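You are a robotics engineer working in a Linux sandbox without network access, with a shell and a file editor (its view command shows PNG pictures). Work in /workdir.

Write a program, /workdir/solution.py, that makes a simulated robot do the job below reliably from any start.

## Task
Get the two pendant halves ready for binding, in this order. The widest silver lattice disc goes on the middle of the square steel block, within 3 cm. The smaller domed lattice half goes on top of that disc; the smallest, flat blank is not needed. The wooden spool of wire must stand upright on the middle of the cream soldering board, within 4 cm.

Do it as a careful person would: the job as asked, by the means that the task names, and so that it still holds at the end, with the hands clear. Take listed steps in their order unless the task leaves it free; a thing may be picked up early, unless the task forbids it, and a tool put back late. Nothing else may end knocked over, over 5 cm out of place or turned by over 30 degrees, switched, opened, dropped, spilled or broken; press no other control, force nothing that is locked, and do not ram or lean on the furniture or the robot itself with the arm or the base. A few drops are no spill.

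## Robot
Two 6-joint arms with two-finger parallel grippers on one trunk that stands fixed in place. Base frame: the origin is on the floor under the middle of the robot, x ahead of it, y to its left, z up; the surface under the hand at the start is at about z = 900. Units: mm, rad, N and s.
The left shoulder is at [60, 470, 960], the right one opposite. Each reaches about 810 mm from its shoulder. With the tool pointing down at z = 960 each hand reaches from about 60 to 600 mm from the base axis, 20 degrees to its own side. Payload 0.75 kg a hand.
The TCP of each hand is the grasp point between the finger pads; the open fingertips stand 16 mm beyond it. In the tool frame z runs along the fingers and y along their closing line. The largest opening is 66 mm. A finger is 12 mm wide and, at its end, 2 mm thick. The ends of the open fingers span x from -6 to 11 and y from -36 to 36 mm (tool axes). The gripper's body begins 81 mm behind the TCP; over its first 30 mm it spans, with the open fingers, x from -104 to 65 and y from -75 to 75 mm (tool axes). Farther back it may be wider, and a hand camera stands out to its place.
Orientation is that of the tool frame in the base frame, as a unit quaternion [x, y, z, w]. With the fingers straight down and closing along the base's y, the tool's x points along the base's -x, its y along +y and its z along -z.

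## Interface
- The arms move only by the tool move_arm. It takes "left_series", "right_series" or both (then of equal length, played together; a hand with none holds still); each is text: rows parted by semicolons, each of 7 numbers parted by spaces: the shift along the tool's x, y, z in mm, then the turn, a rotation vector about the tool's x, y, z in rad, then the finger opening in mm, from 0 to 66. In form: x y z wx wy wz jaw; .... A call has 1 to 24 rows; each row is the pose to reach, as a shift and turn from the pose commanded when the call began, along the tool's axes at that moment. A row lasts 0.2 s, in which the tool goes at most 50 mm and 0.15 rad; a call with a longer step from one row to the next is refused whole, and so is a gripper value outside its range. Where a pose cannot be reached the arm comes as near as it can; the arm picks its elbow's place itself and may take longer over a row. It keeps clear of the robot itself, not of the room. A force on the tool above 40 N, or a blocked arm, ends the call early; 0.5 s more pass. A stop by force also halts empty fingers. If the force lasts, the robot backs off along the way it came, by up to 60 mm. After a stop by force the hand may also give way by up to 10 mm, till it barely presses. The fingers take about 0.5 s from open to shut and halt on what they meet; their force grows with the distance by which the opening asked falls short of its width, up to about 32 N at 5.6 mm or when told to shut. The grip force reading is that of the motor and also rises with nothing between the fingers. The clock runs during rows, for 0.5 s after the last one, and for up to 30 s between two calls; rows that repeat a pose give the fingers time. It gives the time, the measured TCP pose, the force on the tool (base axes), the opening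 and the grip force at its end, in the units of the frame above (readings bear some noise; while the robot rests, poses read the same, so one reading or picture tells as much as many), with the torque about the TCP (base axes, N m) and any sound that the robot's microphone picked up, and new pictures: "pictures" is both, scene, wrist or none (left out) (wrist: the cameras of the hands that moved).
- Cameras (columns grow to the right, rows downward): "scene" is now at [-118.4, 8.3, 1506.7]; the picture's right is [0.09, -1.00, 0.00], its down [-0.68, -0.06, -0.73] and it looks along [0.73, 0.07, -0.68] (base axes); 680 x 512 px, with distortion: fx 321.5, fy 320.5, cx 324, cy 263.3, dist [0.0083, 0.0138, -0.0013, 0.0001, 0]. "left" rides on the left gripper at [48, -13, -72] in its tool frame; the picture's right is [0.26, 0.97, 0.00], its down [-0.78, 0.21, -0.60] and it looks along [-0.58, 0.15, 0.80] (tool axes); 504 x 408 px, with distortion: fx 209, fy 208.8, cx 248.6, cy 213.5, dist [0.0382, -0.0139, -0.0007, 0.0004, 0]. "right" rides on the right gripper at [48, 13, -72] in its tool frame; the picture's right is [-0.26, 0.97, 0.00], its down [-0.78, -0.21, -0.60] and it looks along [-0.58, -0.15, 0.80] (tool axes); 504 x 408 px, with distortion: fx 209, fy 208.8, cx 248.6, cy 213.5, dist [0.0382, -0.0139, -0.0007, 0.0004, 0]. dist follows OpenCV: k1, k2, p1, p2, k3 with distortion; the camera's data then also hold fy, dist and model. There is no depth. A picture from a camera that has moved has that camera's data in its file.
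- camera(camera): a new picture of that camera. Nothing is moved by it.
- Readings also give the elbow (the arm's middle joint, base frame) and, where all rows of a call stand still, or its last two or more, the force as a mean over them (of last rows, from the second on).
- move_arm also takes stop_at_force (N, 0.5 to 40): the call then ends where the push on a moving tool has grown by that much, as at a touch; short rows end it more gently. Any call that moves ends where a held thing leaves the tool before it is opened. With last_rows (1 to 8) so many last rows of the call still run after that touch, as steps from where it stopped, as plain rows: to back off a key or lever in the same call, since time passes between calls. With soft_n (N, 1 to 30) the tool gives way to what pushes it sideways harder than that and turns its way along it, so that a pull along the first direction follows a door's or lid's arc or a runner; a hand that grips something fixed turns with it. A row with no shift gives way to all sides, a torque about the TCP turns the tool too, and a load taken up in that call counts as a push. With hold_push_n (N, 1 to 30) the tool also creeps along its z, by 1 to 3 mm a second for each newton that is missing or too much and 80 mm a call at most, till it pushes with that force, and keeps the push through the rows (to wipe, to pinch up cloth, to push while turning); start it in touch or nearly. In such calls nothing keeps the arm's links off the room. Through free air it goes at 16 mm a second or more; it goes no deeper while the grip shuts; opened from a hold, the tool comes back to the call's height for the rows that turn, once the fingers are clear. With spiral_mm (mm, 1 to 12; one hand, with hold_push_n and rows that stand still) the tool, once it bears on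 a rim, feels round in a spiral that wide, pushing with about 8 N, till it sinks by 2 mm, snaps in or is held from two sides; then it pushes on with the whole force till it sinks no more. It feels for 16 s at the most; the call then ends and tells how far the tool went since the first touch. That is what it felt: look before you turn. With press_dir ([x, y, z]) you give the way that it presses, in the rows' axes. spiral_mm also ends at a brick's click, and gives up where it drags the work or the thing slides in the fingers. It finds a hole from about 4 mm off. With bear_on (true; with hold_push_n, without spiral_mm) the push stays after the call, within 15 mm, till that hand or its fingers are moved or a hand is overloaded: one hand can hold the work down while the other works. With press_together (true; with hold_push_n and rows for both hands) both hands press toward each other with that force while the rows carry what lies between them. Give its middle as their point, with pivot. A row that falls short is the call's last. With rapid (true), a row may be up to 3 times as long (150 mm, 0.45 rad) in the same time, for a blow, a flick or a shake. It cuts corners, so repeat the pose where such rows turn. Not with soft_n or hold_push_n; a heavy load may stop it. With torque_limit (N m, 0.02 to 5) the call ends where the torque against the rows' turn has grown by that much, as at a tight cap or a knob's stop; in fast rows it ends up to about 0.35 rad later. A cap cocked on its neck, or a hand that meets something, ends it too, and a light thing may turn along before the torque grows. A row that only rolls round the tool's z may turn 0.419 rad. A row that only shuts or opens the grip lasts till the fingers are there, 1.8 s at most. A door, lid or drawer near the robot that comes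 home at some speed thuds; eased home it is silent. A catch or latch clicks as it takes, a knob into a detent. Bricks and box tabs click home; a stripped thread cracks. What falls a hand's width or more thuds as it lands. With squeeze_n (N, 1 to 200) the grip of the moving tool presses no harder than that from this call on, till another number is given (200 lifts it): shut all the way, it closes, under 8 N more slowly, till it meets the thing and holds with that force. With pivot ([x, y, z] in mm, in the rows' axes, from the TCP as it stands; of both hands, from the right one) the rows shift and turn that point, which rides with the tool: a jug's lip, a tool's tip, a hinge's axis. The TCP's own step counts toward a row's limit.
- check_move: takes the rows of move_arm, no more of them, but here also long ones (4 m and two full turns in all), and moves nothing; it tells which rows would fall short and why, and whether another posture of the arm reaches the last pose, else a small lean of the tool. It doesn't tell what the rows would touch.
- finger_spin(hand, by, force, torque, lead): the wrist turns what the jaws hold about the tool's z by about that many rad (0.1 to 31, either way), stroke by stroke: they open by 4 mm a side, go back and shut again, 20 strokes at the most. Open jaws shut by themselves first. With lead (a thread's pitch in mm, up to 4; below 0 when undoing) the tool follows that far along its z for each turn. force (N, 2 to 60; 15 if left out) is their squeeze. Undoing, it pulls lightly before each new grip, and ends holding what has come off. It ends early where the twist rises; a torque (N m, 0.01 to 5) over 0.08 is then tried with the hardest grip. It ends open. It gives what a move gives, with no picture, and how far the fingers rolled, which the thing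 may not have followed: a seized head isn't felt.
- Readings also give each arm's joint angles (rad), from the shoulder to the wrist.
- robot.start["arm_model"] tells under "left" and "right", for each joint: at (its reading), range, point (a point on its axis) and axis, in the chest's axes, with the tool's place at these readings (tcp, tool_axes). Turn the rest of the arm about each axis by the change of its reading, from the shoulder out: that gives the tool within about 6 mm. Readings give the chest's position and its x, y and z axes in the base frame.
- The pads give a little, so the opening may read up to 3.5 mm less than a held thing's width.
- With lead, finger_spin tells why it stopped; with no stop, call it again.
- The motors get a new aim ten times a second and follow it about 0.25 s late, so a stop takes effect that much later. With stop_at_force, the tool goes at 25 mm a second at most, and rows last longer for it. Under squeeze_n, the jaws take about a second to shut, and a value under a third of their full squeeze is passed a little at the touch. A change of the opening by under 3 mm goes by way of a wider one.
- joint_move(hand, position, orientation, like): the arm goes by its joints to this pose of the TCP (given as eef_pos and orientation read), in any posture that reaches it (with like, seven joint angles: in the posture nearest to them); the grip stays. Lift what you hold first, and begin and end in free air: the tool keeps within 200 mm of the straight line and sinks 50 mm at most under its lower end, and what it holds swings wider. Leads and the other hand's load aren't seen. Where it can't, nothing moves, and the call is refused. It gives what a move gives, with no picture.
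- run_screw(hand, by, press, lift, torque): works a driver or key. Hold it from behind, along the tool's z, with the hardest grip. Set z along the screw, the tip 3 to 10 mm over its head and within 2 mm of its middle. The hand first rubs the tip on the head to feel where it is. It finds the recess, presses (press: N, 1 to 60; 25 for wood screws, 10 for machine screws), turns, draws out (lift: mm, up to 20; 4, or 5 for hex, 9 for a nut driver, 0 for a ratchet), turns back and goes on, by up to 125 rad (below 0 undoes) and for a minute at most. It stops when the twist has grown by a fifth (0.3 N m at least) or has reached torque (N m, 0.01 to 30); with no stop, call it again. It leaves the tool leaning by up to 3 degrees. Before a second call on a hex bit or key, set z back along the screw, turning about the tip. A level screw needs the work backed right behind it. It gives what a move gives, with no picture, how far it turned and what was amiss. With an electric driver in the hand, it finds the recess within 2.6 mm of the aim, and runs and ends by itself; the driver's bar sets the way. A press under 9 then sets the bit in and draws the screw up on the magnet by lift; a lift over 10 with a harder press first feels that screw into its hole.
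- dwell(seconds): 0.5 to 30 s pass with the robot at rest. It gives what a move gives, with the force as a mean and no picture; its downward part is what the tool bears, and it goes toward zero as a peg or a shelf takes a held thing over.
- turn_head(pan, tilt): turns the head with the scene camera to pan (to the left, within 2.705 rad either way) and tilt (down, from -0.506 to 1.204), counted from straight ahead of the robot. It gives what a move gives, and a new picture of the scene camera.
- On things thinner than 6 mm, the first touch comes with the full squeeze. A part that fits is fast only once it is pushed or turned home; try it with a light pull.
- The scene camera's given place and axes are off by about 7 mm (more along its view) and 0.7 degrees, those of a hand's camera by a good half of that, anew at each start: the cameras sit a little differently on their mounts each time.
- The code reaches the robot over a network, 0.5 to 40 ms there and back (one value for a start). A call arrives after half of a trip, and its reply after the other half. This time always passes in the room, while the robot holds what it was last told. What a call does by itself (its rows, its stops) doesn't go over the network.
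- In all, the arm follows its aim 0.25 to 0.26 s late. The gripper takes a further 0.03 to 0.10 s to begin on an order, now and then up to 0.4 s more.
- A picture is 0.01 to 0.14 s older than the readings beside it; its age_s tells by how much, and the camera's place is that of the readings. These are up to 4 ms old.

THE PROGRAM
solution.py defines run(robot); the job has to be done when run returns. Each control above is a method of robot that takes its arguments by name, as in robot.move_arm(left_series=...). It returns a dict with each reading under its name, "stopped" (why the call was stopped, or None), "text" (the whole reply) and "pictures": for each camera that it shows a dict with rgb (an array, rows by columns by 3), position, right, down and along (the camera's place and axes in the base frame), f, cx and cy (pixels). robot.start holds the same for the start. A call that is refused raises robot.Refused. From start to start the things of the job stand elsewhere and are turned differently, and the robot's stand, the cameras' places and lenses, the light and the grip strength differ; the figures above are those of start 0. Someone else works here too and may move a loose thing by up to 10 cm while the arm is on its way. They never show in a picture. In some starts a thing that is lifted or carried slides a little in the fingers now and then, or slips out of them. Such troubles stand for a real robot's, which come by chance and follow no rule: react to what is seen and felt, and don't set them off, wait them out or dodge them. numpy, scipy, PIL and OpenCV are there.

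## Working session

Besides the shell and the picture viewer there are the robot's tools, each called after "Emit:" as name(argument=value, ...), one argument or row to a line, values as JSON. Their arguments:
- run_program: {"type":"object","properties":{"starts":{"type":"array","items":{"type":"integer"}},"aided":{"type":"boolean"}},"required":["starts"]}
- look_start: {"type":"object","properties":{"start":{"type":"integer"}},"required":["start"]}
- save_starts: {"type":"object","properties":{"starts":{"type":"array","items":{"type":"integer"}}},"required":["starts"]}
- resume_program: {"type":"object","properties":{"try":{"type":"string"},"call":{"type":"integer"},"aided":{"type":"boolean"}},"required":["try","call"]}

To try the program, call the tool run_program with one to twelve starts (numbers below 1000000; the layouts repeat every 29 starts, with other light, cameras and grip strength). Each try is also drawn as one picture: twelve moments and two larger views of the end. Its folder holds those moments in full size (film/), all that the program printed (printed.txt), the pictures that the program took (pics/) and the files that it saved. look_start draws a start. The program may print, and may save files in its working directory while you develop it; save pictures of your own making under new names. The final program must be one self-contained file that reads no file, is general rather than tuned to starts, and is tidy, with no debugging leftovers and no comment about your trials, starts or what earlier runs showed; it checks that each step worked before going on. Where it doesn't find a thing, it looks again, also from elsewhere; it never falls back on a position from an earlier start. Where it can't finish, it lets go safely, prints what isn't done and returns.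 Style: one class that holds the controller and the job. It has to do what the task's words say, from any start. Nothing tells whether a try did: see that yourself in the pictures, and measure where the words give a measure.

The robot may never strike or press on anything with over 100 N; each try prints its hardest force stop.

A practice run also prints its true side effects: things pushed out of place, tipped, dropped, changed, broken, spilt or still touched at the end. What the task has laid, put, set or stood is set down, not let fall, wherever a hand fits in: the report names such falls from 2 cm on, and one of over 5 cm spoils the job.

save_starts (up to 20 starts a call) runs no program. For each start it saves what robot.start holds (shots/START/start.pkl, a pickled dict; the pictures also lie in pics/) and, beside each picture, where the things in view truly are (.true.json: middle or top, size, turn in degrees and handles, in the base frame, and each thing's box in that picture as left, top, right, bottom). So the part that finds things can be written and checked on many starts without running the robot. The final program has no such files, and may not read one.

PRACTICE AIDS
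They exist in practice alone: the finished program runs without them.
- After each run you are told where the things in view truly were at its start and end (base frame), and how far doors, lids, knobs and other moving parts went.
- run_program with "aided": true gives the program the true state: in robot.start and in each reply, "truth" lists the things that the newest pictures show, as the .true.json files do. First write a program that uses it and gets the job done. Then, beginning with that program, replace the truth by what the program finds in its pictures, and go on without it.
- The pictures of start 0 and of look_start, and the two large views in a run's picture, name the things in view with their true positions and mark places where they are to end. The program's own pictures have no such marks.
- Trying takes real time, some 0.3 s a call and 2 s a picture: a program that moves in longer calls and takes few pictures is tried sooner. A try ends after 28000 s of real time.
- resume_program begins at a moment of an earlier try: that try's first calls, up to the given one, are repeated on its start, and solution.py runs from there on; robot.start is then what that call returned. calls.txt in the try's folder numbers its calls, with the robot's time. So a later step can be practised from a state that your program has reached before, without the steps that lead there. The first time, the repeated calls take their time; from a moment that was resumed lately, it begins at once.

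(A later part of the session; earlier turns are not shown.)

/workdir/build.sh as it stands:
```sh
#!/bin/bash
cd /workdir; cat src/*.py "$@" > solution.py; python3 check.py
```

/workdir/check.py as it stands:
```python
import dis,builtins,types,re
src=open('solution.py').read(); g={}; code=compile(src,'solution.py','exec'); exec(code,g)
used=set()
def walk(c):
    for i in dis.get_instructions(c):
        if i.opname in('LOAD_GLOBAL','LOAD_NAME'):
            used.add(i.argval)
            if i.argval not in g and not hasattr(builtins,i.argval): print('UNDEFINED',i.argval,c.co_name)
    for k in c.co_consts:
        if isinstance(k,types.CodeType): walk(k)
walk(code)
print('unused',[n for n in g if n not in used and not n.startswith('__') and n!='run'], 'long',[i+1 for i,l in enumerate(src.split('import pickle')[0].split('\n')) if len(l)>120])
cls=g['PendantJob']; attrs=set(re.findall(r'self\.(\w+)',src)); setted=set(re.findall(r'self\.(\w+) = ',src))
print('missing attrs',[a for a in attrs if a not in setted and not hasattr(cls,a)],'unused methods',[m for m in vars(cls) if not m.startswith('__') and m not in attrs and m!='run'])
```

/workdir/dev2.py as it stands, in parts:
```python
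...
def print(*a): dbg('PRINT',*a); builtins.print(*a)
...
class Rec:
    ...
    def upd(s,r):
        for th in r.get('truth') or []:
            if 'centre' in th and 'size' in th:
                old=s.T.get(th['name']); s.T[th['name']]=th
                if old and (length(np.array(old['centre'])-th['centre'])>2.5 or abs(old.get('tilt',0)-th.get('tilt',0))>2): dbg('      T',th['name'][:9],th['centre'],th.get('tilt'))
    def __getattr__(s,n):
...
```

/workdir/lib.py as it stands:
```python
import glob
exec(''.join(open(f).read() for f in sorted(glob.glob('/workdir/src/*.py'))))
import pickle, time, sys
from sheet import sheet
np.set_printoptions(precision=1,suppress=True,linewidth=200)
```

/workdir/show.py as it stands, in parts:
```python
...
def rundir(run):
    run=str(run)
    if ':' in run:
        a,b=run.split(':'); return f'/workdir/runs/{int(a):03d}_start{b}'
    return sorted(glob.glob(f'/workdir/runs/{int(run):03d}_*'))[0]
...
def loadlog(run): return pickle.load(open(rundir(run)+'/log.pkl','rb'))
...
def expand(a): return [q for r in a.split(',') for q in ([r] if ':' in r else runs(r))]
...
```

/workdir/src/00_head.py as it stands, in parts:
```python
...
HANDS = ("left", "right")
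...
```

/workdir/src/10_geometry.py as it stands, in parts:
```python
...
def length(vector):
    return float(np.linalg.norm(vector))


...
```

```bash
cd /workdir && grep -v picture runs/008_start0/debug.txt | cut -c1-130 | sed 's/  */ /g' | head -150
```

```text
 1 survey/park/follow l [ 217.7 713.5 1120.4] F [-6.3, -10.5, -10.6] 66.1
 2 survey/park/follow r [ 219.4 -715.2 1123.5] F [-5.9, 10.0, -10.2] 66.1
 * find_slab [604.2 227.3 920. ] tilt [ 0. -0.] seen 1.00 score 0.56
 * find_slab [403.3 85.4 914. ] tilt [0. 0.] seen 1.00 score 0.56
 * read_scene S[688 60 900]+-2.2 S[ 598 -364 900]--1.1 L[328 300 900]+3.7 L[ 624 -268 900]+4.9 L[464 318 900]+2.5
 * plan_grip disc left cost 0.67 lean 0.45 head -0.36 -0.42
 4 examine/look_down_on/follow l [ 453. 324. 1018.3] F [-14.4, 4.9, -5.0] 66.1
 * calibrate_mount [ 47.7 -13.9 -74.7] 0.34
 * find_rim [464.7 305.6 902.5] tilt [ 1.2 -1.6] seen 0.92 score 0.00
 6 examine/follow l [464.6 305.3 940.1] F [1.5, -0.7, 7.3] 66.1
 * calibrate_mount [ 47.3 -14.1 -74.5] 0.70
 * find_rim [461.4 305.2 903.6] tilt [ 1.1 -0.8] seen 0.94 score 0.00
 * bowl_depth 3.5 0.92
 8 surround_half/reach/follow l [461.2 304.5 914.3] F [3.0, 0.7, 8.1] 56.0
 * find_rim [460.8 304.5 905.1] tilt [ 1.2 -0.7] seen 0.93 score 0.00
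 10 surround_half/sink/nudge l [461.4 304.4 911. ] F [2.4, 0.2, 7.5] 56.0
 11 surround_half/sink/nudge l [460.6 304.5 905.6] F [2.0, -0.8, 7.8] 56.0
 12 surround_half/sink/nudge l [461. 304.6 904.3] F [1.9, -1.0, 7.3] 56.0
 13 surround_half/sink/nudge l [461.1 304.3 903.1] F [2.0, 0.3, 6.4] 56.0
 14 surround_half/sink/nudge l [460.7 304.4 901.1] F [2.6, -0.5, 7.0] 56.0
 15 grasp/set_jaw l [460.7 304.4 900.2] F [0.9, 0.8, 8.3] 39.5
 * plan_carry top 943 first [460.7 304.4 925.1] mid [528.2 259.3 931.3] end [587.3 219.9 943.1]
 16 carry/reach/follow l [460.7 304.2 922. ] F [0.6, 0.7, -9.4] 39.5
 T part-form [462.0, 305.0, 924.0] 1
 17 sight_goal/carry/follow l [586.8 218.7 942.5] F [-3.3, 2.1, -8.2] 39.5
 T part-form [588.0, 219.0, 945.0] 0
 * find_slab [600.1 220.1 922.5] tilt [ 0.7 -1. ] seen 0.83 score 0.55
 19 hover/reach/follow l [599.2 220.1 934.7] F [-20.4, 9.4, -4.1] 39.5
 T part-form [600.0, 221.0, 937.0] 0
 20 hover/reach/follow l [601.3 219. 938.4] F [-5.4, 3.5, -8.1] 39.5
 T part-form [602.0, 220.0, 941.0] 0
 21 set_down/sink/nudge l [602.1 218.6 938.6] F [20.2, -8.6, 2.8] 39.5
 22 set_down/sink/nudge l [601.2 218.9 933.9] F [20.5, -9.5, 2.9] 39.5
 T part-form [602.0, 219.0, 936.0] 1
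 23 set_down/sink/nudge l [600.8 218.9 930.8] F [19.3, -10.2, 1.7] 39.5
 T part-form [602.0, 220.0, 933.0] 1
 24 set_down/sink/nudge l [599.7 219.7 926.1] F [21.2, -9.9, 2.3] 39.5
 T part-form [600.0, 220.0, 928.0] 1
 25 set_down/sink/nudge l [599.5 219.5 925.5] F [20.4, -10.1, 2.0] 39.5
 26 set_down/sink/nudge l [599.1 219.6 924.2] F [19.4, -9.2, 2.2] 39.5
 27 set_down/sink/nudge l [599.3 219.9 923.6] F [11.6, -7.4, 0.7] 39.5
 28 set_down/sink/nudge l [599.7 219.8 923.9] F [15.6, -7.7, 1.3] 39.5
 29 set_down/release/nudge l [599.7 219.9 923.9] F [10.9, -5.1, -1.3] 39.5
 30 set_down/release/set_jaw l [599.9 220.6 923.7] F [19.0, -8.6, 1.8] 55.6
 T part-form [601.0, 220.0, 922.0] 0
 31 release/reach/follow l [599.7 221. 960.3] F [-0.6, -1.1, -9.0] 55.6
 32 confirm/look_down_on/follow l [ 572.5 231.6 1015.3] F [-23.7, 10.8, -9.3] 65.8
 * find_slab [600.7 222. 922.3] tilt [ 0.6 -0.7] seen 1.00 score 0.66
 * find_rim [602.3 220.7 924.1] tilt [ 0.6 -0.6] seen 0.76 score 0.00
PRINT The disc is 2 mm from the middle of the block.
 34 survey/park/follow l [ 216.3 713.9 1118.7] F [-5.5, -9.7, -10.4] 65.8
 * find_slab [604.2 227.2 920. ] tilt [ 0. -0.] seen 1.00 score 0.56
 * find_slab [403.4 85.3 914. ] tilt [0. 0.] seen 1.00 score 0.56
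 * read_scene S[688 60 900]+-2.2 S[ 598 -364 900]--1.1 L[328 300 900]+3.7 L[ 624 -268 900]+4.9 L[613 240 920]+4.4
 * plan_grip dome left cost 0.61 lean 0.45 head -0.56 -0.42
 36 examine/look_down_on/follow l [ 319.4 305.2 1018.9] F [7.2, -4.9, 5.8] 65.8
 * find_rim [327.1 286.6 905.2] tilt [-0.6 0.1] seen 0.85 score 0.00
 38 examine/follow l [326.8 286. 943.7] F [0.7, 0.3, 8.0] 65.8
 * find_rim [325.6 286.6 907.8] tilt [ 1.1 -0.7] seen 0.92 score 0.00
 * bowl_depth 7.0 0.85
 40 surround_half/reach/follow l [326.2 286.8 918.6] F [1.9, 1.0, 7.4] 56.0
 * find_rim [325.1 285.7 908.5] tilt [ 1.1 -0.8] seen 0.92 score 0.00
 42 surround_half/sink/nudge l [325.3 285.2 915.5] F [2.0, 0.6, 9.1] 56.0
 43 surround_half/sink/nudge l [325.5 285.1 911.2] F [0.8, 0.2, 8.5] 56.0
 44 surround_half/sink/nudge l [325.2 285.6 907.6] F [1.1, 1.4, 7.1] 56.0
 45 surround_half/sink/nudge l [324.7 285.8 906.3] F [2.0, -1.0, 7.6] 56.0
 46 surround_half/sink/nudge l [325.5 285.4 904.9] F [1.2, -0.5, 8.5] 56.0
 47 surround_half/sink/nudge l [325.3 285.1 903.2] F [0.7, -2.3, 8.8] 56.0
 48 grasp/set_jaw l [325.3 285.4 902.2] F [-0.5, -2.2, 7.9] 39.5
 * plan_carry top 945 first [325.3 285.4 927.2] mid [466.8 249.5 927.2] end [588. 218.8 945.2]
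 49 carry/reach/follow l [324.2 284.2 926.9] F [0.8, -0.7, -10.8] 39.5
 T finished [324.0, 285.0, 929.0] 1
 50 sight_goal/carry/follow l [567.1 224.9 936.7] F [-18.1, 9.0, -3.0] 39.5
 T finished [567.0, 226.0, 939.0] 1
 51 sight_goal/carry/follow l [588.5 219. 946.7] F [-16.8, 7.9, -5.1] 39.5
 T finished [588.0, 220.0, 949.0] 0
 * find_slab [600.6 220.4 921.8] tilt [ 0.8 -1. ] seen 0.85 score 0.52
 53 hover/reach/follow l [600.5 221.7 957.7] F [-20.9, 9.8, -6.3] 39.5
 T finished [600.0, 222.0, 960.0] 1
 54 hover/reach/follow l [601.7 220.9 960.8] F [-9.5, 5.0, -8.3] 39.5
 T finished [602.0, 222.0, 962.0] 1
 * find_rim [601.2 220.4 926.4] tilt [ 1. -0.9] seen 0.54 score 0.00
 56 hover/reach/follow l [601.6 220. 937.7] F [3.7, -1.5, 7.1] 39.5
 T finished [602.0, 221.0, 940.0] 1
 57 set_down/sink/nudge l [601.7 219.7 932.9] F [5.1, -1.1, 6.9] 39.5
 T finished [602.0, 221.0, 935.0] 1
 58 set_down/sink/nudge l [601.4 219.5 929.1] F [4.4, -0.7, 7.3] 39.5
 T finished [601.0, 220.0, 931.0] 1
 59 set_down/sink/nudge l [601.8 219.1 928.2] F [3.0, -1.7, 5.9] 39.5
 60 set_down/sink/nudge l [601.3 219.3 925.8] F [5.2, -1.6, 5.8] 39.5
 61 set_down/sink/nudge l [601.6 219.3 925. ] F [3.5, -1.7, 7.5] 39.5
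 62 set_down/sink/nudge l [601.7 219.1 924.3] F [6.4, -4.2, 10.6] 39.5
 63 set_down/sink/nudge l [602.1 218.9 924. ] F [8.1, -3.5, 9.9] 39.5
 64 set_down/sink/nudge l [602.2 218.9 924.1] F [2.3, -1.6, 9.1] 39.5
 65 set_down/release/nudge l [602.1 218.9 924.1] F [-7.5, 2.5, 3.1] 39.5
 66 set_down/release/set_jaw l [602. 219.6 923.5] F [1.9, -0.3, 3.4] 55.6
 67 release/reach/follow l [601. 220.2 960.4] F [0.3, -1.3, -9.1] 55.6
 68 confirm/look_down_on/follow l [ 575. 232.5 1015.3] F [-24.7, 10.7, -10.3] 65.8
 * find_slab [598.9 223. 920.9] tilt [ 0.7 -0.3] seen 1.00 score 0.66
 * find_rim [603.8 220.3 926. ] tilt [ 0.7 -0.4] seen 0.66 score 0.00
PRINT The dome is 6 mm from the middle of the block.
 70 survey/park/follow l [ 216.7 714.1 1119.9] F [-5.0, -10.3, -10.2] 65.8
 * find_slab [604.2 227.2 920. ] tilt [ 0. -0.] seen 1.00 score 0.57
 * find_slab [403.3 85.3 914. ] tilt [0. 0.] seen 1.00 score 0.56
 * read_scene S[688 60 900]+-2.2 S[ 598 -364 900]--1.1 L[ 624 -268 900]+5.0 L[621 232 920]+4.3 L[591 212 920]-4.0
 * plan_grip spool left cost 2.38 lean 1.00 head -0.58 -1.64
 72 examine/look_down_on/follow l [ 554.4 162.2 1041.6] F [-16.5, 11.1, -5.7] 65.8
 T silver ri [617.0, -140.0, 906.0] 0
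 73 examine/look_down_on/follow l [ 621.2 102.7 1016.9] F [-22.5, 15.5, -7.3] 65.8
 T silver ri [593.0, -140.0, 906.0] 0
 T silver ri [617.0, -140.0, 906.0] 0
 T silver ri [593.0, -140.0, 906.0] 0
 * find_spool [683.2 52.8 900.4] tilt [ 0.5 -2. ] seen 0.71 score 2.21
 75 examine/follow l [648.9 74.1 988.4] F [3.8, -1.6, 6.2] 65.8
 T silver ri [617.0, -140.0, 906.0] 0
 T silver ri [593.0, -140.0, 906.0] 0
 T silver ri [625.0, -163.0, 906.0] 0
 T silver ri [617.0, -140.0, 906.0] 0
 T silver ri [593.0, -140.0, 906.0] 0
 T silver ri [625.0, -163.0, 906.0] 0
 * find_spool [681.1 52.5 898.9] tilt [ 0.1 -2.2] seen 0.81 score 2.42
 77 surround_spool/reach/follow l [659.7 64.8 936.8] F [-19.5, 14.1, 1.9] 65.8
 T silver ri [617.0, -140.0, 906.0] 0
 T silver ri [593.0, -140.0, 906.0] 0
 T silver ri [625.0, -163.0, 906.0] 0
 78 surround_spool/reach/follow l [689.4 47.4 916.2] F [5.1, -3.5, 4.8] 65.8
 T silver ri [617.0, -140.0, 906.0] 0
 T silver ri [593.0, -140.0, 906.0] 0
 T silver ri [625.0, -163.0, 906.0] 0
 79 surround_spool/reach/follow l [688.4 46.6 917.1] F [31.2, -22.9, -2.1] 65.8
 T silver ri [617.0, -140.0, 906.0] 0
 T silver ri [593.0, -140.0, 906.0] 0
 T silver ri [625.0, -163.0, 906.0] 0
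 80 grasp/set_jaw l [687.8 46.3 918.4] F [-1.6, 2.4, -1.7] 30.1
 T silver ri [617.0, -140.0, 906.0] 0
 T silver ri [593.0, -140.0, 906.0] 0
 T silver ri [625.0, -163.0, 906.0] 0
 * plan_carry top 953 first [687.8 46.3 953.1] mid [540. 91. 953.1] end [399.9 133.4 953.1]
 81 carry/reach/follow l [687.7 46.1 950.2] F [-1.8, 0.2, -8.8] 30.1
 T binding w [678.0, 56.0, 957.0] 1
 T silver ri [617.0, -140.0, 906.0] 0
 T silver ri [593.0, -140.0, 906.0] 0
 T silver ri [625.0, -163.0, 906.0] 0
 82 sight_goal/carry/follow l [501.5 103.5 950.2] F [14.8, -9.5, -4.1] 30.1
 T binding w [500.0, 118.0, 959.0] 1
 T silver ri [593.0, -140.0, 906.0] 0
 T silver ri [617.0, -140.0, 906.0] 0
 T silver ri [585.0, -164.0, 906.0] 0
 T silver ri [625.0, -163.0, 906.0] 0
 83 sight_goal/carry/follow l [400.1 134.1 951.4] F [13.2, -8.1, -5.3] 30.1
```

```bash
cd /workdir && sed -i "s/if old and (length/if old and 'ring' not in th['name'].split() and (length/" dev2.py && bash build.sh dev2.py && cat > summ.py <<'EOF'
from show import *
import re
for r in expand(sys.argv[1]):
    D=open(rundir(r)+'/debug.txt').read().split('\n'); L=loadlog(r); loadlog.cache_clear()
    F=max((length(rep[h+'_force']),tag.split(':')[1],i) for i,(tag,x,rep) in enumerate(L) if tag.startswith('move') for h in HANDS)
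    seen=lambda n:min([float(m) for l in D if n in l for m in re.findall(r'seen ([\d.]+)',l)] or [9])
    print(r,len(L),f'F {F[0]:.0f} {F[1]}@{F[2]}','rim',seen('find_rim'),'slab',seen('find_slab'),'spool',seen('find_spool'),'depth',[l.split()[-2:] for l in D if 'bowl' in l].__repr__().replace("'",""),' '.join(l.split()[3][0]+l.split()[7] for l in D if 'plan_grip' in l and 'None' not in l),'top',max([int(l.split()[3]) for l in D if 'plan_carry' in l] or [0]))
EOF
```

```text
unused ['NAMES'] long []
missing attrs [] unused methods []
```

Emit:
run_program(
  starts=[1,2,3,4,5,6,7,8,9,12,17,22],
  aided=true,
)

```text
start 1: the program ran to its end; ended at 460 s after 233 calls; force stops 0; side effects: wire spool tipped; picture: runs/009_start1/film.png
truly, at the start (base frame, mm): part-formed pendant half middle [295.0, 302.0, 902.0], turned -1.0 degrees; steel bench block top [486.0, 123.0, 920.0], turned -176.0 degrees; finished pendant half middle [317.0, 102.0, 904.0], turned 85.0 degrees; binding wire spool middle [585.0, 31.0, 925.0], turned -177.0 degrees; soldering board top [371.0, -62.0, 914.0], turned -38.0 degrees; soldering board middle [371.0, -62.0, 907.0], turned -36.0 degrees; steel bench block middle [486.0, 123.0, 910.0], turned -170.0 degrees; medium doming die middle [560.0, 320.0, 926.0], turned -90.0 degrees; silver ring middle [482.0, -263.0, 906.0], turned -90.0 degrees; silver ring middle [474.0, -287.0, 906.0], turned -90.0 degrees; silver ring middle [506.0, -263.0, 906.0], turned -90.0 degrees; parts dish middle [494.0, -280.0, 909.0], turned -90.0 degrees; hand file middle [569.0, -275.0, 911.0], turned -86.0 degrees; silver ring middle [514.0, -286.0, 906.0], turned -90.0 degrees; medium ball punch middle [560.0,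 516.0, 955.0], turned -90.0 degrees
truly, at the end (base frame, mm): part-formed pendant half middle [488.0, 122.0, 922.0], turned 18.0 degrees; steel bench block top [486.0, 123.0, 920.0], turned -176.0 degrees; finished pendant half middle [489.0, 119.0, 926.0], turned 103.0 degrees; binding wire spool middle [564.0, 53.0, 917.0], turned -130.0 degrees; soldering board top [371.0, -62.0, 914.0], turned -38.0 degrees; nail brush middle [512.0, -750.0, 917.0], turned -90.0 degrees; gas knob middle [499.0, -510.0, 1056.0], turned to 0.0 degrees (shut 0.0, open 90.0); spark button middle [490.0, -484.0, 1025.0], slid to -0.0 (shut 0.0, open 5.0); smallest ball punch middle [560.0, 724.0, 950.0], turned -90.0 degrees; slim ball punch middle [560.0, 672.0, 951.0], turned -90.0 degrees; butane torch middle [505.0, -526.0, 972.0], turned -70.0 degrees; smaller ball punch middle [560.0, 620.0, 952.0], turned -90.0 degrees; small ball punch middle [560.0, 568.0, 953.0], turned -90.0 degrees; punch rack middle [560.0, 620.0, 920.0], turned -90.0 degrees; medium ball punch middle [560.0, 516.0, 955.0], turned -90.0 degrees
truly, parts that move: gas knob turns from 0 (shut) to 90 (open) degrees: 0 at the start, 0 to 0 on the way, 0 at the end; spark button slides from 0 (shut) to 5 (open) mm: -0 at the start, -0 to -0 on the way, -0 at the end; chain-nose pliers handle turns from 0 (shut) to 28 (open) degrees: 0 at the start, 0 to 0 on the way, 0 at the end; kitchen scale tare button slides from 0 (shut) to 2 (open) mm: -0 at the start, -0 to -0 on the way, -0 at the end
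Trouble: looking for the disc at [286. 294.] showed nothing.
The disc is 1 mm from the middle of the block.
The dome is 7 mm from the middle of the block.
Trouble: stopped in row 4 (left hand): the held thing left the tool; the commanded pose is now the measured one.
Trouble: the spool is not in view.
Trouble: looking for the spool at [496.  66.] showed nothing.
Trouble: looking for the spool at [622. 548.] showed nothing.
Trouble: looking for the spool at [496.  68.] showed nothing.
Trouble: looking for the spool at [622. 548.] showed nothing.
Trouble: looking for the spool at [498.  66.] showed nothing.
Trouble: looking for the spool at [622. 548.] showed nothing.
Trouble: looking for the spool at [622. 548.] showed nothing.
Trouble: looking for the spool at [498.  66.] showed nothing.
Trouble: looking for the spool at [496.  68.] showed nothing.
Trouble: looking for the spool at [620. 550.] showed nothing.
Trouble: looking for the spool at [498.  66.] showed nothing.
Trouble: looking for the spool at [498.  66.] showed nothing.
Trouble: looking for the spool at [622. 548.] showed nothing.
Trouble: looking for the spool at [620. 550.] showed nothing.
Trouble: looking for the spool at [498.  66.] showed nothing.
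Trouble: looking for the spool at [622. 550.] showed nothing.
Trouble: looking for the spool at [498.  66.] showed nothing.
Trouble: looking for the spool at [622. 548.] showed nothing.
Trouble: looking for the spool at [498.  66.] showed nothing.
Not done: placing the spool

start 2: the program ran to its end; ended at 168 s after 113 calls; force stops 0; side effects: none; picture: runs/009_start2/film.png
truly, at the start (base frame, mm): part-formed pendant half middle [451.0, 289.0, 902.0], turned -116.0 degrees; steel bench block top [638.0, 107.0, 920.0], turned -34.0 degrees; finished pendant half middle [308.0, 41.0, 904.0], turned 92.0 degrees; binding wire spool middle [537.0, 12.0, 925.0], turned -71.0 degrees; soldering board top [370.0, -103.0, 914.0], turned -65.0 degrees; soldering board middle [370.0, -103.0, 907.0], turned -63.0 degrees; medium doming die middle [560.0, 320.0, 926.0], turned -90.0 degrees; medium ball punch middle [560.0, 516.0, 955.0], turned -90.0 degrees; steel bench block middle [638.0, 107.0, 910.0], turned -28.0 degrees; silver ring middle [580.0, -263.0, 906.0], turned -90.0 degrees; silver ring middle [572.0, -287.0, 906.0], turned -90.0 degrees; small ball punch middle [560.0, 568.0, 953.0], turned -90.0 degrees; silver ring middle [604.0, -263.0, 906.0], turned -90.0 degrees; parts dish middle [592.0, -280.0, 909.0], turned -90.0 degrees; silver ring middle [592.0, -301.0, 906.0], turned -90.0 degrees; silver ring middle [612.0, -286.0, 906.0], turned -90.0 degrees
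truly, at the end (base frame, mm): part-formed pendant half middle [643.0, 106.0, 922.0], turned -138.0 degrees; steel bench block top [638.0, 108.0, 920.0], turned -34.0 degrees; finished pendant half middle [644.0, 106.0, 926.0], turned 108.0 degrees; binding wire spool middle [372.0, -102.0, 939.0], turned -89.0 degrees; soldering board top [370.0, -103.0, 914.0], turned -65.0 degrees; nail brush middle [512.0, -750.0, 917.0], turned -90.0 degrees; smallest ball punch middle [560.0, 724.0, 950.0], turned -90.0 degrees; slim ball punch middle [560.0, 672.0, 951.0], turned -90.0 degrees; smaller ball punch middle [560.0, 620.0, 952.0], turned -90.0 degrees; small ball punch middle [560.0, 568.0, 953.0], turned -90.0 degrees; punch rack middle [560.0, 620.0, 920.0], turned -90.0 degrees; medium ball punch middle [560.0, 516.0, 955.0], turned -90.0 degrees; gas knob middle [597.0, -510.0, 1056.0], turned to 0.0 degrees (shut 0.0, open 90.0)
truly, parts that move: gas knob turns from 0 (shut) to 90 (open) degrees: 0 at the start, 0 to 0 on the way, 0 at the end; chain-nose pliers handle turns from 0 (shut) to 28 (open) degrees: 0 at the start, 0 to 0 on the way, 0 at the end
The disc is 5 mm from the middle of the block.
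Trouble: the dome is no longer under the hand.
The dome is 4 mm from the middle of the block.
The spool is 2 mm from the middle of the board.
The job is done.

start 3: the program ran to its end; ended at 336 s after 223 calls; force stops 0; side effects: none; picture: runs/009_start3/film.png
truly, at the start (base frame, mm): part-formed pendant half middle [357.0, 235.0, 902.0], turned -152.0 degrees; steel bench block top [491.0, 194.0, 920.0], turned 81.0 degrees; finished pendant half middle [394.0, 85.0, 904.0], turned -83.0 degrees; binding wire spool middle [634.0, 77.0, 925.0], turned 116.0 degrees; soldering board top [327.0, -112.0, 914.0], turned -156.0 degrees; soldering board middle [327.0, -112.0, 907.0], turned -154.0 degrees; steel bench block middle [491.0, 194.0, 910.0], turned 87.0 degrees; medium doming die middle [560.0, 320.0, 926.0], turned -90.0 degrees; silver ring middle [543.0, -227.0, 906.0], turned -90.0 degrees; silver ring middle [535.0, -251.0, 906.0], turned -90.0 degrees; silver ring middle [567.0, -227.0, 906.0], turned -90.0 degrees; parts dish middle [555.0, -244.0, 909.0], turned -90.0 degrees; silver ring middle [555.0, -265.0, 906.0], turned -90.0 degrees; silver ring middle [575.0, -251.0, 906.0], turned -90.0 degrees; hand file middle [630.0, -239.0, 911.0], turned -86.0 degrees; medium ball punch middle [560.0, 516.0, 955.0], turned -90.0 degrees
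truly, at the end (base frame, mm): part-formed pendant half middle [496.0, 191.0, 922.0], turned -132.0 degrees; steel bench block top [491.0, 194.0, 920.0], turned 81.0 degrees; finished pendant half middle [495.0, 191.0, 926.0], turned -64.0 degrees; binding wire spool middle [327.0, -111.0, 939.0], turned 78.0 degrees; soldering board top [327.0, -112.0, 914.0], turned -156.0 degrees; nail brush middle [512.0, -750.0, 917.0], turned -90.0 degrees; smallest ball punch middle [560.0, 724.0, 950.0], turned -90.0 degrees; slim ball punch middle [560.0, 672.0, 951.0], turned -90.0 degrees; smaller ball punch middle [560.0, 620.0, 952.0], turned -90.0 degrees; small ball punch middle [560.0, 568.0, 953.0], turned -90.0 degrees; punch rack middle [560.0, 620.0, 920.0], turned -90.0 degrees; gas knob middle [560.0, -474.0, 1056.0], turned to 0.0 degrees (shut 0.0, open 90.0); medium ball punch middle [560.0, 516.0, 955.0], turned -90.0 degrees; spark button middle [551.0, -449.0, 1025.0], slid to -0.0 (shut 0.0, open 5.0)
truly, parts that move: gas knob turns from 0 (shut) to 90 (open) degrees: 0 at the start, 0 to 0 on the way, 0 at the end; spark button slides from 0 (shut) to 5 (open) mm: -0 at the start, -0 to -0 on the way, -0 at the end; chain-nose pliers handle turns from 0 (shut) to 28 (open) degrees: 0 at the start, 0 to 0 on the way, 0 at the end
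Trouble: the disc is no longer under the hand.
Trouble: stopped in row 3 (left hand): the held thing left the tool; the commanded pose is now the measured one.
Trouble: stopped in row 1 (left hand): the held thing left the tool; the commanded pose is now the measured one.
The disc is 5 mm from the middle of the block.
Trouble: the fingers did not get down around the dome.
Trouble: the fingers did not get down around the dome.
Trouble: the fingers did not get down around the dome.
Trouble: the fingers did not get down around the dome.
Trouble: the fingers did not get down around the dome.
Trouble: the fingers did not get down around the dome.
Trouble: the fingers did not get down around the dome.
The dome is 5 mm from the middle of the block.
The spool is 1 mm from the middle of the board.
The job is done.

start 4: the program ran to its end; ended at 140 s after 95 calls; force stops 0; side effects: none; picture: runs/009_start4/film.png
truly, at the start (base frame, mm): part-formed pendant half middle [377.0, 209.0, 902.0], turned -39.0 degrees; steel bench block top [512.0, 194.0, 920.0], turned -139.0 degrees; finished pendant half middle [280.0, 58.0, 904.0], turned -30.0 degrees; binding wire spool middle [611.0, -61.0, 925.0], turned 179.0 degrees; soldering board top [332.0, -167.0, 914.0], turned -2.0 degrees; soldering board middle [332.0, -167.0, 907.0], turned 0.0 degrees; steel bench block middle [512.0, 194.0, 910.0], turned -133.0 degrees; medium doming die middle [560.0, 320.0, 926.0], turned -90.0 degrees; silver ring middle [543.0, -295.0, 906.0], turned -90.0 degrees; silver ring middle [535.0, -319.0, 906.0], turned -90.0 degrees; silver ring middle [567.0, -295.0, 906.0], turned -90.0 degrees; parts dish middle [555.0, -312.0, 909.0], turned -90.0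 degrees; silver ring middle [555.0, -333.0, 906.0], turned -90.0 degrees; silver ring middle [575.0, -318.0, 906.0], turned -90.0 degrees; hand file middle [630.0, -307.0, 911.0], turned -86.0 degrees; medium ball punch middle [560.0, 516.0, 955.0], turned -90.0 degrees
truly, at the end (base frame, mm): part-formed pendant half middle [515.0, 192.0, 922.0], turned -25.0 degrees; steel bench block top [512.0, 194.0, 920.0], turned -139.0 degrees; finished pendant half middle [515.0, 191.0, 926.0], turned -2.0 degrees; binding wire spool middle [332.0, -167.0, 939.0], turned -169.0 degrees; soldering board top [332.0, -167.0, 914.0], turned -2.0 degrees; nail brush middle [512.0, -750.0, 917.0], turned -90.0 degrees; gas knob middle [560.0, -542.0, 1056.0], turned to 0.0 degrees (shut 0.0, open 90.0); smallest ball punch middle [560.0, 724.0, 950.0], turned -90.0 degrees; slim ball punch middle [560.0, 672.0, 951.0], turned -90.0 degrees; spark button middle [551.0, -516.0, 1025.0], slid to -0.0 (shut 0.0, open 5.0); smaller ball punch middle [560.0, 620.0, 952.0], turned -90.0 degrees; butane torch middle [566.0, -558.0, 972.0], turned -70.0 degrees; small ball punch middle [560.0, 568.0, 953.0], turned -90.0 degrees; punch rack middle [560.0, 620.0, 920.0], turned -90.0 degrees; medium ball punch middle [560.0, 516.0, 955.0], turned -90.0 degrees
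truly, parts that move: gas knob turns from 0 (shut) to 90 (open) degrees: 0 at the start, 0 to 0 on the way, 0 at the end; spark button slides from 0 (shut) to 5 (open) mm: -0 at the start, -0 to -0 on the way, -0 at the end; chain-nose pliers handle turns from 0 (shut) to 28 (open) degrees: 0 at the start, 0 to 0 on the way, 0 at the end
The disc is 3 mm from the middle of the block.
The dome is 1 mm from the middle of the block.
The spool is 1 mm from the middle of the board.
The job is done.

start 5: the program ran to its end; ended at 170 s after 111 calls; force stops 0; side effects: none; picture: runs/009_start5/film.png
truly, at the start (base frame, mm): part-formed pendant half middle [290.0, 210.0, 902.0], turned 89.0 degrees; steel bench block top [525.0, 55.0, 920.0], turned -62.0 degrees; finished pendant half middle [363.0, -8.0, 904.0], turned -57.0 degrees; binding wire spool middle [535.0, -152.0, 925.0], turned 45.0 degrees; soldering board top [343.0, -154.0, 914.0], turned 116.0 degrees; soldering board middle [343.0, -154.0, 907.0], turned 118.0 degrees; steel bench block middle [525.0, 55.0, 910.0], turned -56.0 degrees; medium doming die middle [560.0, 220.0, 926.0], turned -90.0 degrees; silver ring middle [463.0, -363.0, 906.0], turned -90.0 degrees; medium ball punch middle [560.0, 416.0, 955.0], turned -90.0 degrees; silver ring middle [455.0, -387.0, 906.0], turned -90.0 degrees; silver ring middle [487.0, -363.0, 906.0], turned -90.0 degrees; parts dish middle [475.0, -380.0, 909.0], turned -90.0 degrees; hand file middle [550.0, -375.0, 911.0], turned -86.0 degrees; silver ring middle [475.0, -401.0, 906.0], turned -90.0 degrees; silver ring middle [495.0, -387.0, 906.0], turned -90.0 degrees
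truly, at the end (base frame, mm): part-formed pendant half middle [526.0, 55.0, 922.0], turned 98.0 degrees; steel bench block top [525.0, 55.0, 920.0], turned -62.0 degrees; finished pendant half middle [530.0, 54.0, 926.0], turned -42.0 degrees; binding wire spool middle [346.0, -154.0, 939.0], turned 59.0 degrees; soldering board top [343.0, -154.0, 914.0], turned 116.0 degrees; gas knob middle [480.0, -610.0, 1056.0], turned to 0.0 degrees (shut 0.0, open 90.0); spark button middle [471.0, -584.0, 1025.0], slid to -0.0 (shut 0.0, open 5.0); butane torch middle [486.0, -626.0, 972.0], turned -70.0 degrees; nail brush middle [512.0, -850.0, 917.0], turned -90.0 degrees; smallest ball punch middle [560.0, 624.0, 950.0], turned -90.0 degrees; slim ball punch middle [560.0, 572.0, 951.0], turned -90.0 degrees; pendant blank middle [485.0, -490.0, 901.0], turned -90.0 degrees; smaller ball punch middle [560.0, 520.0, 952.0], turned -90.0 degrees; burnt ring middle [580.0, -630.0, 902.0], turned -60.0 degrees
truly, parts that move: gas knob turns from 0 (shut) to 90 (open) degrees: 0 at the start, 0 to 0 on the way, 0 at the end; spark button slides from 0 (shut) to 5 (open) mm: -0 at the start, -0 to -0 on the way, -0 at the end; chain-nose pliers handle turns from 0 (shut) to 28 (open) degrees: 0 at the start, 0 to 0 on the way, 0 at the end; kitchen scale tare button slides from 0 (shut) to 2 (open) mm: -0 at the start, -0 to -0 on the way, -0 at the end
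The disc is 3 mm from the middle of the block.
Trouble: looking for the dome at [656. 538.] showed nothing.
Trouble: the dome is no longer under the hand.
The dome is 8 mm from the middle of the block.
The spool is 4 mm from the middle of the board.
The job is done.

start 6: the program ran to its end; ended at 144 s after 102 calls; force stops 0; side effects: none; picture: runs/009_start6/film.png
truly, at the start (base frame, mm): part-formed pendant half middle [393.0, 434.0, 902.0], turned 49.0 degrees; steel bench block top [603.0, 154.0, 920.0], turned -59.0 degrees; finished pendant half middle [282.0, 272.0, 904.0], turned 78.0 degrees; binding wire spool middle [485.0, 166.0, 925.0], turned -71.0 degrees; soldering board top [323.0, 1.0, 914.0], turned 59.0 degrees; gas knob middle [560.0, -371.0, 1056.0], turned to 0.0 degrees (shut 0.0, open 90.0); spark button middle [551.0, -345.0, 1025.0], slid to -0.0 (shut 0.0, open 5.0); butane torch middle [566.0, -387.0, 972.0], turned -70.0 degrees; nail brush middle [512.0, -700.0, 917.0], turned -90.0 degrees; medium doming die middle [560.0, 370.0, 926.0], turned -90.0 degrees; pendant blank middle [565.0, -251.0, 901.0], turned -90.0 degrees; soldering board middle [323.0, 1.0, 907.0], turned 61.0 degrees; medium ball punch middle [560.0, 566.0, 955.0], turned -90.0 degrees; burnt ring middle [660.0, -391.0, 902.0], turned -60.0 degrees
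truly, at the end (base frame, mm): part-formed pendant half middle [607.0, 154.0, 922.0], turned 25.0 degrees; steel bench block top [603.0, 154.0, 920.0], turned -59.0 degrees; finished pendant half middle [609.0, 155.0, 926.0], turned 85.0 degrees; binding wire spool middle [322.0, -7.0, 939.0], turned -105.0 degrees; soldering board top [323.0, 1.0, 914.0], turned 59.0 degrees; nail brush middle [512.0, -700.0, 917.0], turned -90.0 degrees; slim ball punch middle [560.0, 722.0, 951.0], turned -90.0 degrees; smaller ball punch middle [560.0, 670.0, 952.0], turned -90.0 degrees; smallest ball punch middle [560.0, 774.0, 950.0], turned -90.0 degrees; small ball punch middle [560.0, 618.0, 953.0], turned -90.0 degrees; punch rack middle [560.0, 670.0, 920.0], turned -90.0 degrees; medium ball punch middle [560.0, 566.0, 955.0], turned -90.0 degrees
truly, parts that move: gas knob turns from 0 (shut) to 90 (open) degrees: 0 at the start, 0 to 0 on the way, 0 at the end; spark button slides from 0 (shut) to 5 (open) mm: -0 at the start, -0 to -0 on the way, -0 at the end; chain-nose pliers handle turns from 0 (shut) to 28 (open) degrees: 0 at the start, 0 to 0 on the way, 0 at the end
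The disc is 4 mm from the middle of the block.
The dome is 10 mm from the middle of the block.
The spool is 9 mm from the middle of the board.
The job is done.

start 7: the program ran to its end; ended at 143 s after 100 calls; force stops 0; side effects: none; picture: runs/009_start7/film.png
truly, at the start (base frame, mm): part-formed pendant half middle [465.0, 176.0, 902.0], turned -13.0 degrees; steel bench block top [604.0, 162.0, 920.0], turned -115.0 degrees; finished pendant half middle [373.0, 176.0, 904.0], turned 17.0 degrees; binding wire spool middle [636.0, 29.0, 925.0], turned 16.0 degrees; soldering board top [358.0, -80.0, 914.0], turned -23.0 degrees; soldering board middle [358.0, -80.0, 907.0], turned -21.0 degrees; medium doming die middle [610.0, 320.0, 926.0], turned -90.0 degrees; steel bench block middle [604.0, 162.0, 910.0], turned -109.0 degrees; silver ring middle [593.0, -232.0, 906.0], turned -90.0 degrees; silver ring middle [585.0, -256.0, 906.0], turned -90.0 degrees; parts dish middle [605.0, -249.0, 909.0], turned -90.0 degrees; silver ring middle [617.0, -232.0, 906.0], turned -90.0 degrees; silver ring middle [605.0, -270.0, 906.0], turned -90.0 degrees; small ball punch middle [610.0, 568.0, 953.0], turned -90.0 degrees; silver ring middle [625.0, -255.0, 906.0], turned -90.0 degrees
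truly, at the end (base frame, mm): part-formed pendant half middle [606.0, 161.0, 922.0], turned -7.0 degrees; steel bench block top [604.0, 162.0, 920.0], turned -115.0 degrees; finished pendant half middle [607.0, 161.0, 926.0], turned 28.0 degrees; binding wire spool middle [358.0, -88.0, 939.0], turned -42.0 degrees; soldering board top [358.0, -80.0, 914.0], turned -23.0 degrees; nail brush middle [562.0, -750.0, 917.0], turned -90.0 degrees; smallest ball punch middle [610.0, 724.0, 950.0], turned -90.0 degrees; slim ball punch middle [610.0, 672.0, 951.0], turned -90.0 degrees; smaller ball punch middle [610.0, 620.0, 952.0], turned -90.0 degrees
truly, parts that move: chain-nose pliers handle turns from 0 (shut) to 28 (open) degrees: 0 at the start, 0 to 0 on the way, 0 at the end
The disc is 4 mm from the middle of the block.
The dome is 3 mm from the middle of the block.
The spool is 9 mm from the middle of the board.
The job is done.

start 8: the program ran to its end; ended at 440 s after 222 calls; force stops 0; side effects: wire spool tipped; picture: runs/009_start8/film.png
truly, at the start (base frame, mm): part-formed pendant half middle [364.0, 334.0, 902.0], turned -70.0 degrees; steel bench block top [544.0, 141.0, 920.0], turned 158.0 degrees; finished pendant half middle [353.0, 225.0, 904.0], turned 1.0 degrees; binding wire spool middle [683.0, 71.0, 925.0], turned 15.0 degrees; soldering board top [310.0, -55.0, 914.0], turned -34.0 degrees; medium doming die middle [560.0, 370.0, 926.0], turned -90.0 degrees; gas knob middle [591.0, -460.0, 1056.0], turned to 0.0 degrees (shut 0.0, open 90.0); spark button middle [582.0, -434.0, 1025.0], slid to -0.0 (shut 0.0, open 5.0); steel bench block middle [544.0, 141.0, 910.0], turned 164.0 degrees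; small ball punch middle [560.0, 618.0, 953.0], turned -90.0 degrees; butane torch middle [597.0, -476.0, 972.0], turned -70.0 degrees; smaller ball punch middle [560.0, 670.0, 952.0], turned -90.0 degrees; nail brush middle [512.0, -700.0, 917.0], turned -90.0 degrees; punch rack middle [560.0, 670.0, 920.0], turned -90.0 degrees; pendant blank middle [596.0, -340.0, 901.0], turned -90.0 degrees; slim ball punch middle [560.0, 722.0, 951.0], turned -90.0 degrees
truly, at the end (base frame, mm): part-formed pendant half middle [546.0, 141.0, 922.0], turned -82.0 degrees; steel bench block top [544.0, 141.0, 920.0], turned 158.0 degrees; finished pendant half middle [547.0, 142.0, 926.0], turned 2.0 degrees; binding wire spool middle [324.0, -100.0, 931.0], turned 29.0 degrees; soldering board top [310.0, -55.0, 914.0], turned -34.0 degrees; nail brush middle [512.0, -700.0, 917.0], turned -90.0 degrees; slim ball punch middle [560.0, 722.0, 951.0], turned -90.0 degrees; smallest ball punch middle [560.0, 774.0, 950.0], turned -90.0 degrees; smaller ball punch middle [560.0, 670.0, 952.0], turned -90.0 degrees; small ball punch middle [560.0, 618.0, 953.0], turned -90.0 degrees; punch rack middle [560.0, 670.0, 920.0], turned -90.0 degrees; medium ball punch middle [560.0, 566.0, 955.0], turned -90.0 degrees
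truly, parts that move: gas knob turns from 0 (shut) to 90 (open) degrees: 0 at the start, 0 to 0 on the way, 0 at the end; spark button slides from 0 (shut) to 5 (open) mm: -0 at the start, -0 to -0 on the way, -0 at the end; chain-nose pliers handle turns from 0 (shut) to 28 (open) degrees: 0 at the start, 0 to 0 on the way, 0 at the end; sweeps drawer slides from 0 (shut) to 260 (open) mm: 0 at the start, 0 to 0 on the way, 0 at the end
The disc is 3 mm from the middle of the block.
The dome is 1 mm from the middle of the block.
Trouble: the spool does not show on the middle of the board.
Trouble: looking for the spool at [ 646. -202.] showed nothing.
Trouble: looking for the spool at [ 646. -202.] showed nothing.
Trouble: looking for the spool at [ 646. -202.] showed nothing.
Trouble: looking for the spool at [ 646. -202.] showed nothing.
Trouble: looking for the spool at [ 644. -202.] showed nothing.
Trouble: looking for the spool at [ 646. -202.] showed nothing.
Trouble: looking for the spool at [ 646. -202.] showed nothing.
Trouble: looking for the spool at [ 646. -202.] showed nothing.
Trouble: looking for the spool at [ 646. -202.] showed nothing.
Trouble: looking for the spool at [ 644. -202.] showed nothing.
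Trouble: looking for the spool at [ 644. -202.] showed nothing.
Trouble: looking for the spool at [ 646. -202.] showed nothing.
Trouble: looking for the spool at [ 646. -202.] showed nothing.
Trouble: looking for the spool at [ 646. -202.] showed nothing.
Trouble: looking for the spool at [ 644. -202.] showed nothing.
Trouble: looking for the spool at [ 646. -202.] showed nothing.
Trouble: looking for the spool at [ 644. -202.] showed nothing.
Trouble: looking for the spool at [ 646. -202.] showed nothing.
Trouble: looking for the spool at [ 646. -202.] showed nothing.
Trouble: looking for the spool at [ 646. -202.] showed nothing.
Trouble: looking for the spool at [ 646. -202.] showed nothing.
Not done: placing the spool

start 9: the program ran to its end; ended at 142 s after 98 calls; force stops 0; side effects: none; picture: runs/009_start9/film.png
truly, at the start (base frame, mm): part-formed pendant half middle [277.0, 260.0, 902.0], turned -154.0 degrees; steel bench block top [514.0, 196.0, 920.0], turned 42.0 degrees; finished pendant half middle [262.0, 197.0, 904.0], turned 7.0 degrees; binding wire spool middle [560.0, -57.0, 925.0], turned 171.0 degrees; soldering board top [305.0, -136.0, 914.0], turned -102.0 degrees; soldering board middle [305.0, -136.0, 907.0], turned -100.0 degrees; steel bench block middle [514.0, 196.0, 910.0], turned 48.0 degrees; medium doming die middle [560.0, 370.0, 926.0], turned -90.0 degrees; silver ring middle [498.0, -213.0, 906.0], turned -90.0 degrees; silver ring middle [490.0, -237.0, 906.0], turned -90.0 degrees; parts dish middle [510.0, -230.0, 909.0], turned -90.0 degrees; silver ring middle [522.0, -213.0, 906.0], turned -90.0 degrees; silver ring middle [510.0, -251.0, 906.0], turned -90.0 degrees; silver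 ring middle [530.0, -236.0, 906.0], turned -90.0 degrees; medium ball punch middle [560.0, 566.0, 955.0], turned -90.0 degrees; hand file middle [585.0, -225.0, 911.0], turned -86.0 degrees
truly, at the end (base frame, mm): part-formed pendant half middle [519.0, 194.0, 922.0], turned -133.0 degrees; steel bench block top [514.0, 196.0, 920.0], turned 42.0 degrees; finished pendant half middle [520.0, 195.0, 926.0], turned 28.0 degrees; binding wire spool middle [306.0, -136.0, 939.0], turned -173.0 degrees; soldering board top [305.0, -136.0, 914.0], turned -102.0 degrees; nail brush middle [512.0, -700.0, 917.0], turned -90.0 degrees; slim ball punch middle [560.0, 722.0, 951.0], turned -90.0 degrees; smaller ball punch middle [560.0, 670.0, 952.0], turned -90.0 degrees; smallest ball punch middle [560.0, 774.0, 950.0], turned -90.0 degrees; small ball punch middle [560.0, 618.0, 953.0], turned -90.0 degrees; gas knob middle [515.0, -460.0, 1056.0], turned to 0.0 degrees (shut 0.0, open 90.0); punch rack middle [560.0, 670.0, 920.0], turned -90.0 degrees; medium ball punch middle [560.0, 566.0, 955.0], turned -90.0 degrees; spark button middle [506.0, -434.0, 1025.0], slid to -0.0 (shut 0.0, open 5.0); butane torch middle [521.0, -476.0, 972.0], turned -70.0 degrees
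truly, parts that move: gas knob turns from 0 (shut) to 90 (open) degrees: 0 at the start, 0 to 0 on the way, 0 at the end; spark button slides from 0 (shut) to 5 (open) mm: -0 at the start, -0 to -0 on the way, -0 at the end; chain-nose pliers handle turns from 0 (shut) to 28 (open) degrees: 0 at the start, 0 to 0 on the way, 0 at the end; sweeps drawer slides from 0 (shut) to 260 (open) mm: 0 at the start, 0 to 0 on the way, 0 at the end
The disc is 4 mm from the middle of the block.
The dome is 3 mm from the middle of the block.
The spool is 1 mm from the middle of the board.
The job is done.

start 12: the program ran to its end; ended at 205 s after 148 calls; force stops 1, the hardest at 40 N; side effects: none; picture: runs/009_start12/film.png
truly, at the start (base frame, mm): part-formed pendant half middle [432.0, 155.0, 902.0], turned 173.0 degrees; steel bench block top [670.0, 107.0, 920.0], turned 61.0 degrees; finished pendant half middle [449.0, 3.0, 904.0], turned 51.0 degrees; binding wire spool middle [565.0, -5.0, 925.0], turned -27.0 degrees; soldering board top [472.0, -183.0, 914.0], turned -157.0 degrees; soldering board middle [472.0, -183.0, 907.0], turned -155.0 degrees; medium doming die middle [610.0, 270.0, 926.0], turned -90.0 degrees; steel bench block middle [670.0, 107.0, 910.0], turned 67.0 degrees
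truly, at the end (base frame, mm): part-formed pendant half middle [675.0, 104.0, 922.0], turned -158.0 degrees; steel bench block top [670.0, 107.0, 920.0], turned 60.0 degrees; finished pendant half middle [674.0, 104.0, 926.0], turned 64.0 degrees; binding wire spool middle [476.0, -182.0, 939.0], turned -35.0 degrees; soldering board top [472.0, -183.0, 914.0], turned -157.0 degrees; nail brush middle [562.0, -800.0, 917.0], turned -90.0 degrees; smallest ball punch middle [610.0, 674.0, 950.0], turned -90.0 degrees; slim ball punch middle [610.0, 622.0, 951.0], turned -90.0 degrees
truly, parts that move: chain-nose pliers handle turns from 0 (shut) to 28 (open) degrees: 0 at the start, 0 to 0 on the way, 0 at the end; spark button slides from 0 (shut) to 5 (open) mm: -0 at the start, -0 to -0 on the way, -0 at the end
The disc is 6 mm from the middle of the block.
Trouble: stopped in row 2 (left hand): the force on the tool passed its limit at 40 N (the readings are from after the stop); the commanded pose is now the measured one.
The dome is 6 mm from the middle of the block.
The spool is 4 mm from the middle of the board.
The job is done.

start 17: the program ran to its end; ended at 161 s after 102 calls; force stops 0; side effects: none; picture: runs/009_start17/film.png
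truly, at the start (base frame, mm): part-formed pendant half middle [436.0, 149.0, 902.0], turned -59.0 degrees; steel bench block top [559.0, 1.0, 920.0], turned -52.0 degrees; finished pendant half middle [289.0, -74.0, 904.0], turned 160.0 degrees; binding wire spool middle [621.0, -184.0, 925.0], turned -137.0 degrees; soldering board top [301.0, -270.0, 914.0], turned -96.0 degrees; soldering board middle [301.0, -270.0, 907.0], turned -94.0 degrees; silver ring middle [493.0, -363.0, 906.0], turned -90.0 degrees; silver ring middle [517.0, -363.0, 906.0], turned -90.0 degrees; parts dish middle [505.0, -380.0, 909.0], turned -90.0 degrees; steel bench block middle [559.0, 1.0, 910.0], turned -46.0 degrees; silver ring middle [525.0, -387.0, 906.0], turned -90.0 degrees; hand file middle [580.0, -375.0, 911.0], turned -86.0 degrees; medium doming die middle [560.0, 220.0, 926.0], turned -90.0 degrees; pendant blank middle [515.0, -490.0, 901.0], turned -90.0 degrees
truly, at the end (base frame, mm): part-formed pendant half middle [565.0, -1.0, 922.0], turned -57.0 degrees; steel bench block top [559.0, 1.0, 920.0], turned -52.0 degrees; finished pendant half middle [564.0, -1.0, 926.0], turned -165.0 degrees; binding wire spool middle [303.0, -268.0, 939.0], turned -124.0 degrees; soldering board top [301.0, -270.0, 914.0], turned -96.0 degrees; gas knob middle [510.0, -610.0, 1056.0], turned to 0.0 degrees (shut 0.0, open 90.0); spark button middle [501.0, -584.0, 1025.0], slid to -0.0 (shut 0.0, open 5.0); butane torch middle [516.0, -626.0, 972.0], turned -70.0 degrees; nail brush middle [512.0, -850.0, 917.0], turned -90.0 degrees; smallest ball punch middle [560.0, 624.0, 950.0], turned -90.0 degrees; slim ball punch middle [560.0, 572.0, 951.0], turned -90.0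 degrees; smaller ball punch middle [560.0, 520.0, 952.0], turned -90.0 degrees; pendant blank middle [515.0, -490.0, 901.0], turned -90.0 degrees
truly, parts that move: gas knob turns from 0 (shut) to 90 (open) degrees: 0 at the start, 0 to 0 on the way, 0 at the end; spark button slides from 0 (shut) to 5 (open) mm: -0 at the start, -0 to -0 on the way, -0 at the end; chain-nose pliers handle turns from 0 (shut) to 28 (open) degrees: 0 at the start, 0 to 0 on the way, 0 at the end; kitchen scale tare button slides from 0 (shut) to 2 (open) mm: -0 at the start, -0 to -0 on the way, -0 at the end
The disc is 6 mm from the middle of the block.
Trouble: looking for the dome at [696. 546.] showed nothing.
The dome is 7 mm from the middle of the block.
The spool is 3 mm from the middle of the board.
The job is done.

start 22: the program ran to its end; ended at 525 s after 348 calls; force stops 0; side effects: none; picture: runs/009_start22/film.png
truly, at the start (base frame, mm): part-formed pendant half middle [451.0, 202.0, 902.0], turned 8.0 degrees; steel bench block top [606.0, 137.0, 920.0], turned -9.0 degrees; finished pendant half middle [310.0, 96.0, 904.0], turned 4.0 degrees; binding wire spool middle [594.0, -2.0, 925.0], turned 33.0 degrees; soldering board top [380.0, -243.0, 914.0], turned 46.0 degrees; soldering board middle [380.0, -243.0, 907.0], turned 48.0 degrees; smallest ball punch middle [610.0, 724.0, 950.0], turned -90.0 degrees; slim ball punch middle [610.0, 672.0, 951.0], turned -90.0 degrees; smaller ball punch middle [610.0, 620.0, 952.0], turned -90.0 degrees; punch rack middle [610.0, 620.0, 920.0], turned -90.0 degrees; small ball punch middle [610.0, 568.0, 953.0], turned -90.0 degrees; medium ball punch middle [610.0, 516.0,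 955.0], turned -90.0 degrees; silver ring middle [593.0, -299.0, 906.0], turned -90.0 degrees; silver ring middle [585.0, -323.0, 906.0], turned -90.0 degrees; parts dish middle [605.0, -316.0, 909.0], turned -90.0 degrees; silver ring middle [617.0, -299.0, 906.0], turned -90.0 degrees
truly, at the end (base frame, mm): part-formed pendant half middle [472.0, 253.0, 902.0], turned 28.0 degrees; steel bench block top [606.0, 137.0, 920.0], turned -9.0 degrees; finished pendant half middle [310.0, 96.0, 904.0], turned 4.0 degrees; binding wire spool middle [594.0, -2.0, 925.0], turned 33.0 degrees; soldering board top [380.0, -243.0, 914.0], turned 46.0 degrees; nail brush middle [562.0, -750.0, 917.0], turned -90.0 degrees; gas knob middle [610.0, -546.0, 1056.0], turned to 0.0 degrees (shut 0.0, open 90.0); smallest ball punch middle [610.0, 724.0, 950.0], turned -90.0 degrees; slim ball punch middle [610.0, 672.0, 951.0], turned -90.0 degrees; smaller ball punch middle [610.0, 620.0, 952.0], turned -90.0 degrees; spark button middle [601.0, -521.0, 1025.0], slid to -0.0 (shut 0.0, open 5.0)
truly, parts that move: gas knob turns from 0 (shut) to 90 (open) degrees: 0 at the start, 0 to 0 on the way, 0 at the end; spark button slides from 0 (shut) to 5 (open) mm: -0 at the start, -0 to -0 on the way, -0 at the end; chain-nose pliers handle turns from 0 (shut) to 28 (open) degrees: 0 at the start, 0 to 0 on the way, 0 at the end
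Trouble: the fingers did not get down around the disc.
Trouble: the fingers did not get down around the disc.
Trouble: the fingers did not get down around the disc.
Trouble: the fingers did not get down around the disc.
Trouble: the fingers did not get down around the disc.
Trouble: the fingers did not get down around the disc.
Trouble: the fingers did not get down around the disc.
Trouble: the fingers did not get down around the disc.
Trouble: the fingers did not get down around the disc.
Trouble: the fingers did not get down around the disc.
Trouble: the fingers did not get down around the disc.
Trouble: the fingers did not get down around the disc.
Trouble: the fingers did not get down around the disc.
Trouble: the fingers did not get down around the disc.
Trouble: the fingers did not get down around the disc.
Trouble: the fingers did not get down around the disc.
Trouble: the fingers did not get down around the disc.
Trouble: the fingers did not get down around the disc.
Trouble: the fingers did not get down around the disc.
Trouble: the fingers did not get down around the disc.
Trouble: the fingers did not get down around the disc.
Trouble: the fingers did not get down around the disc.
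Trouble: the fingers did not get down around the disc.
Trouble: the fingers, 1 mm apart, do not hold the disc.
Not done: placing the disc, placing the dome, placing the spool
```

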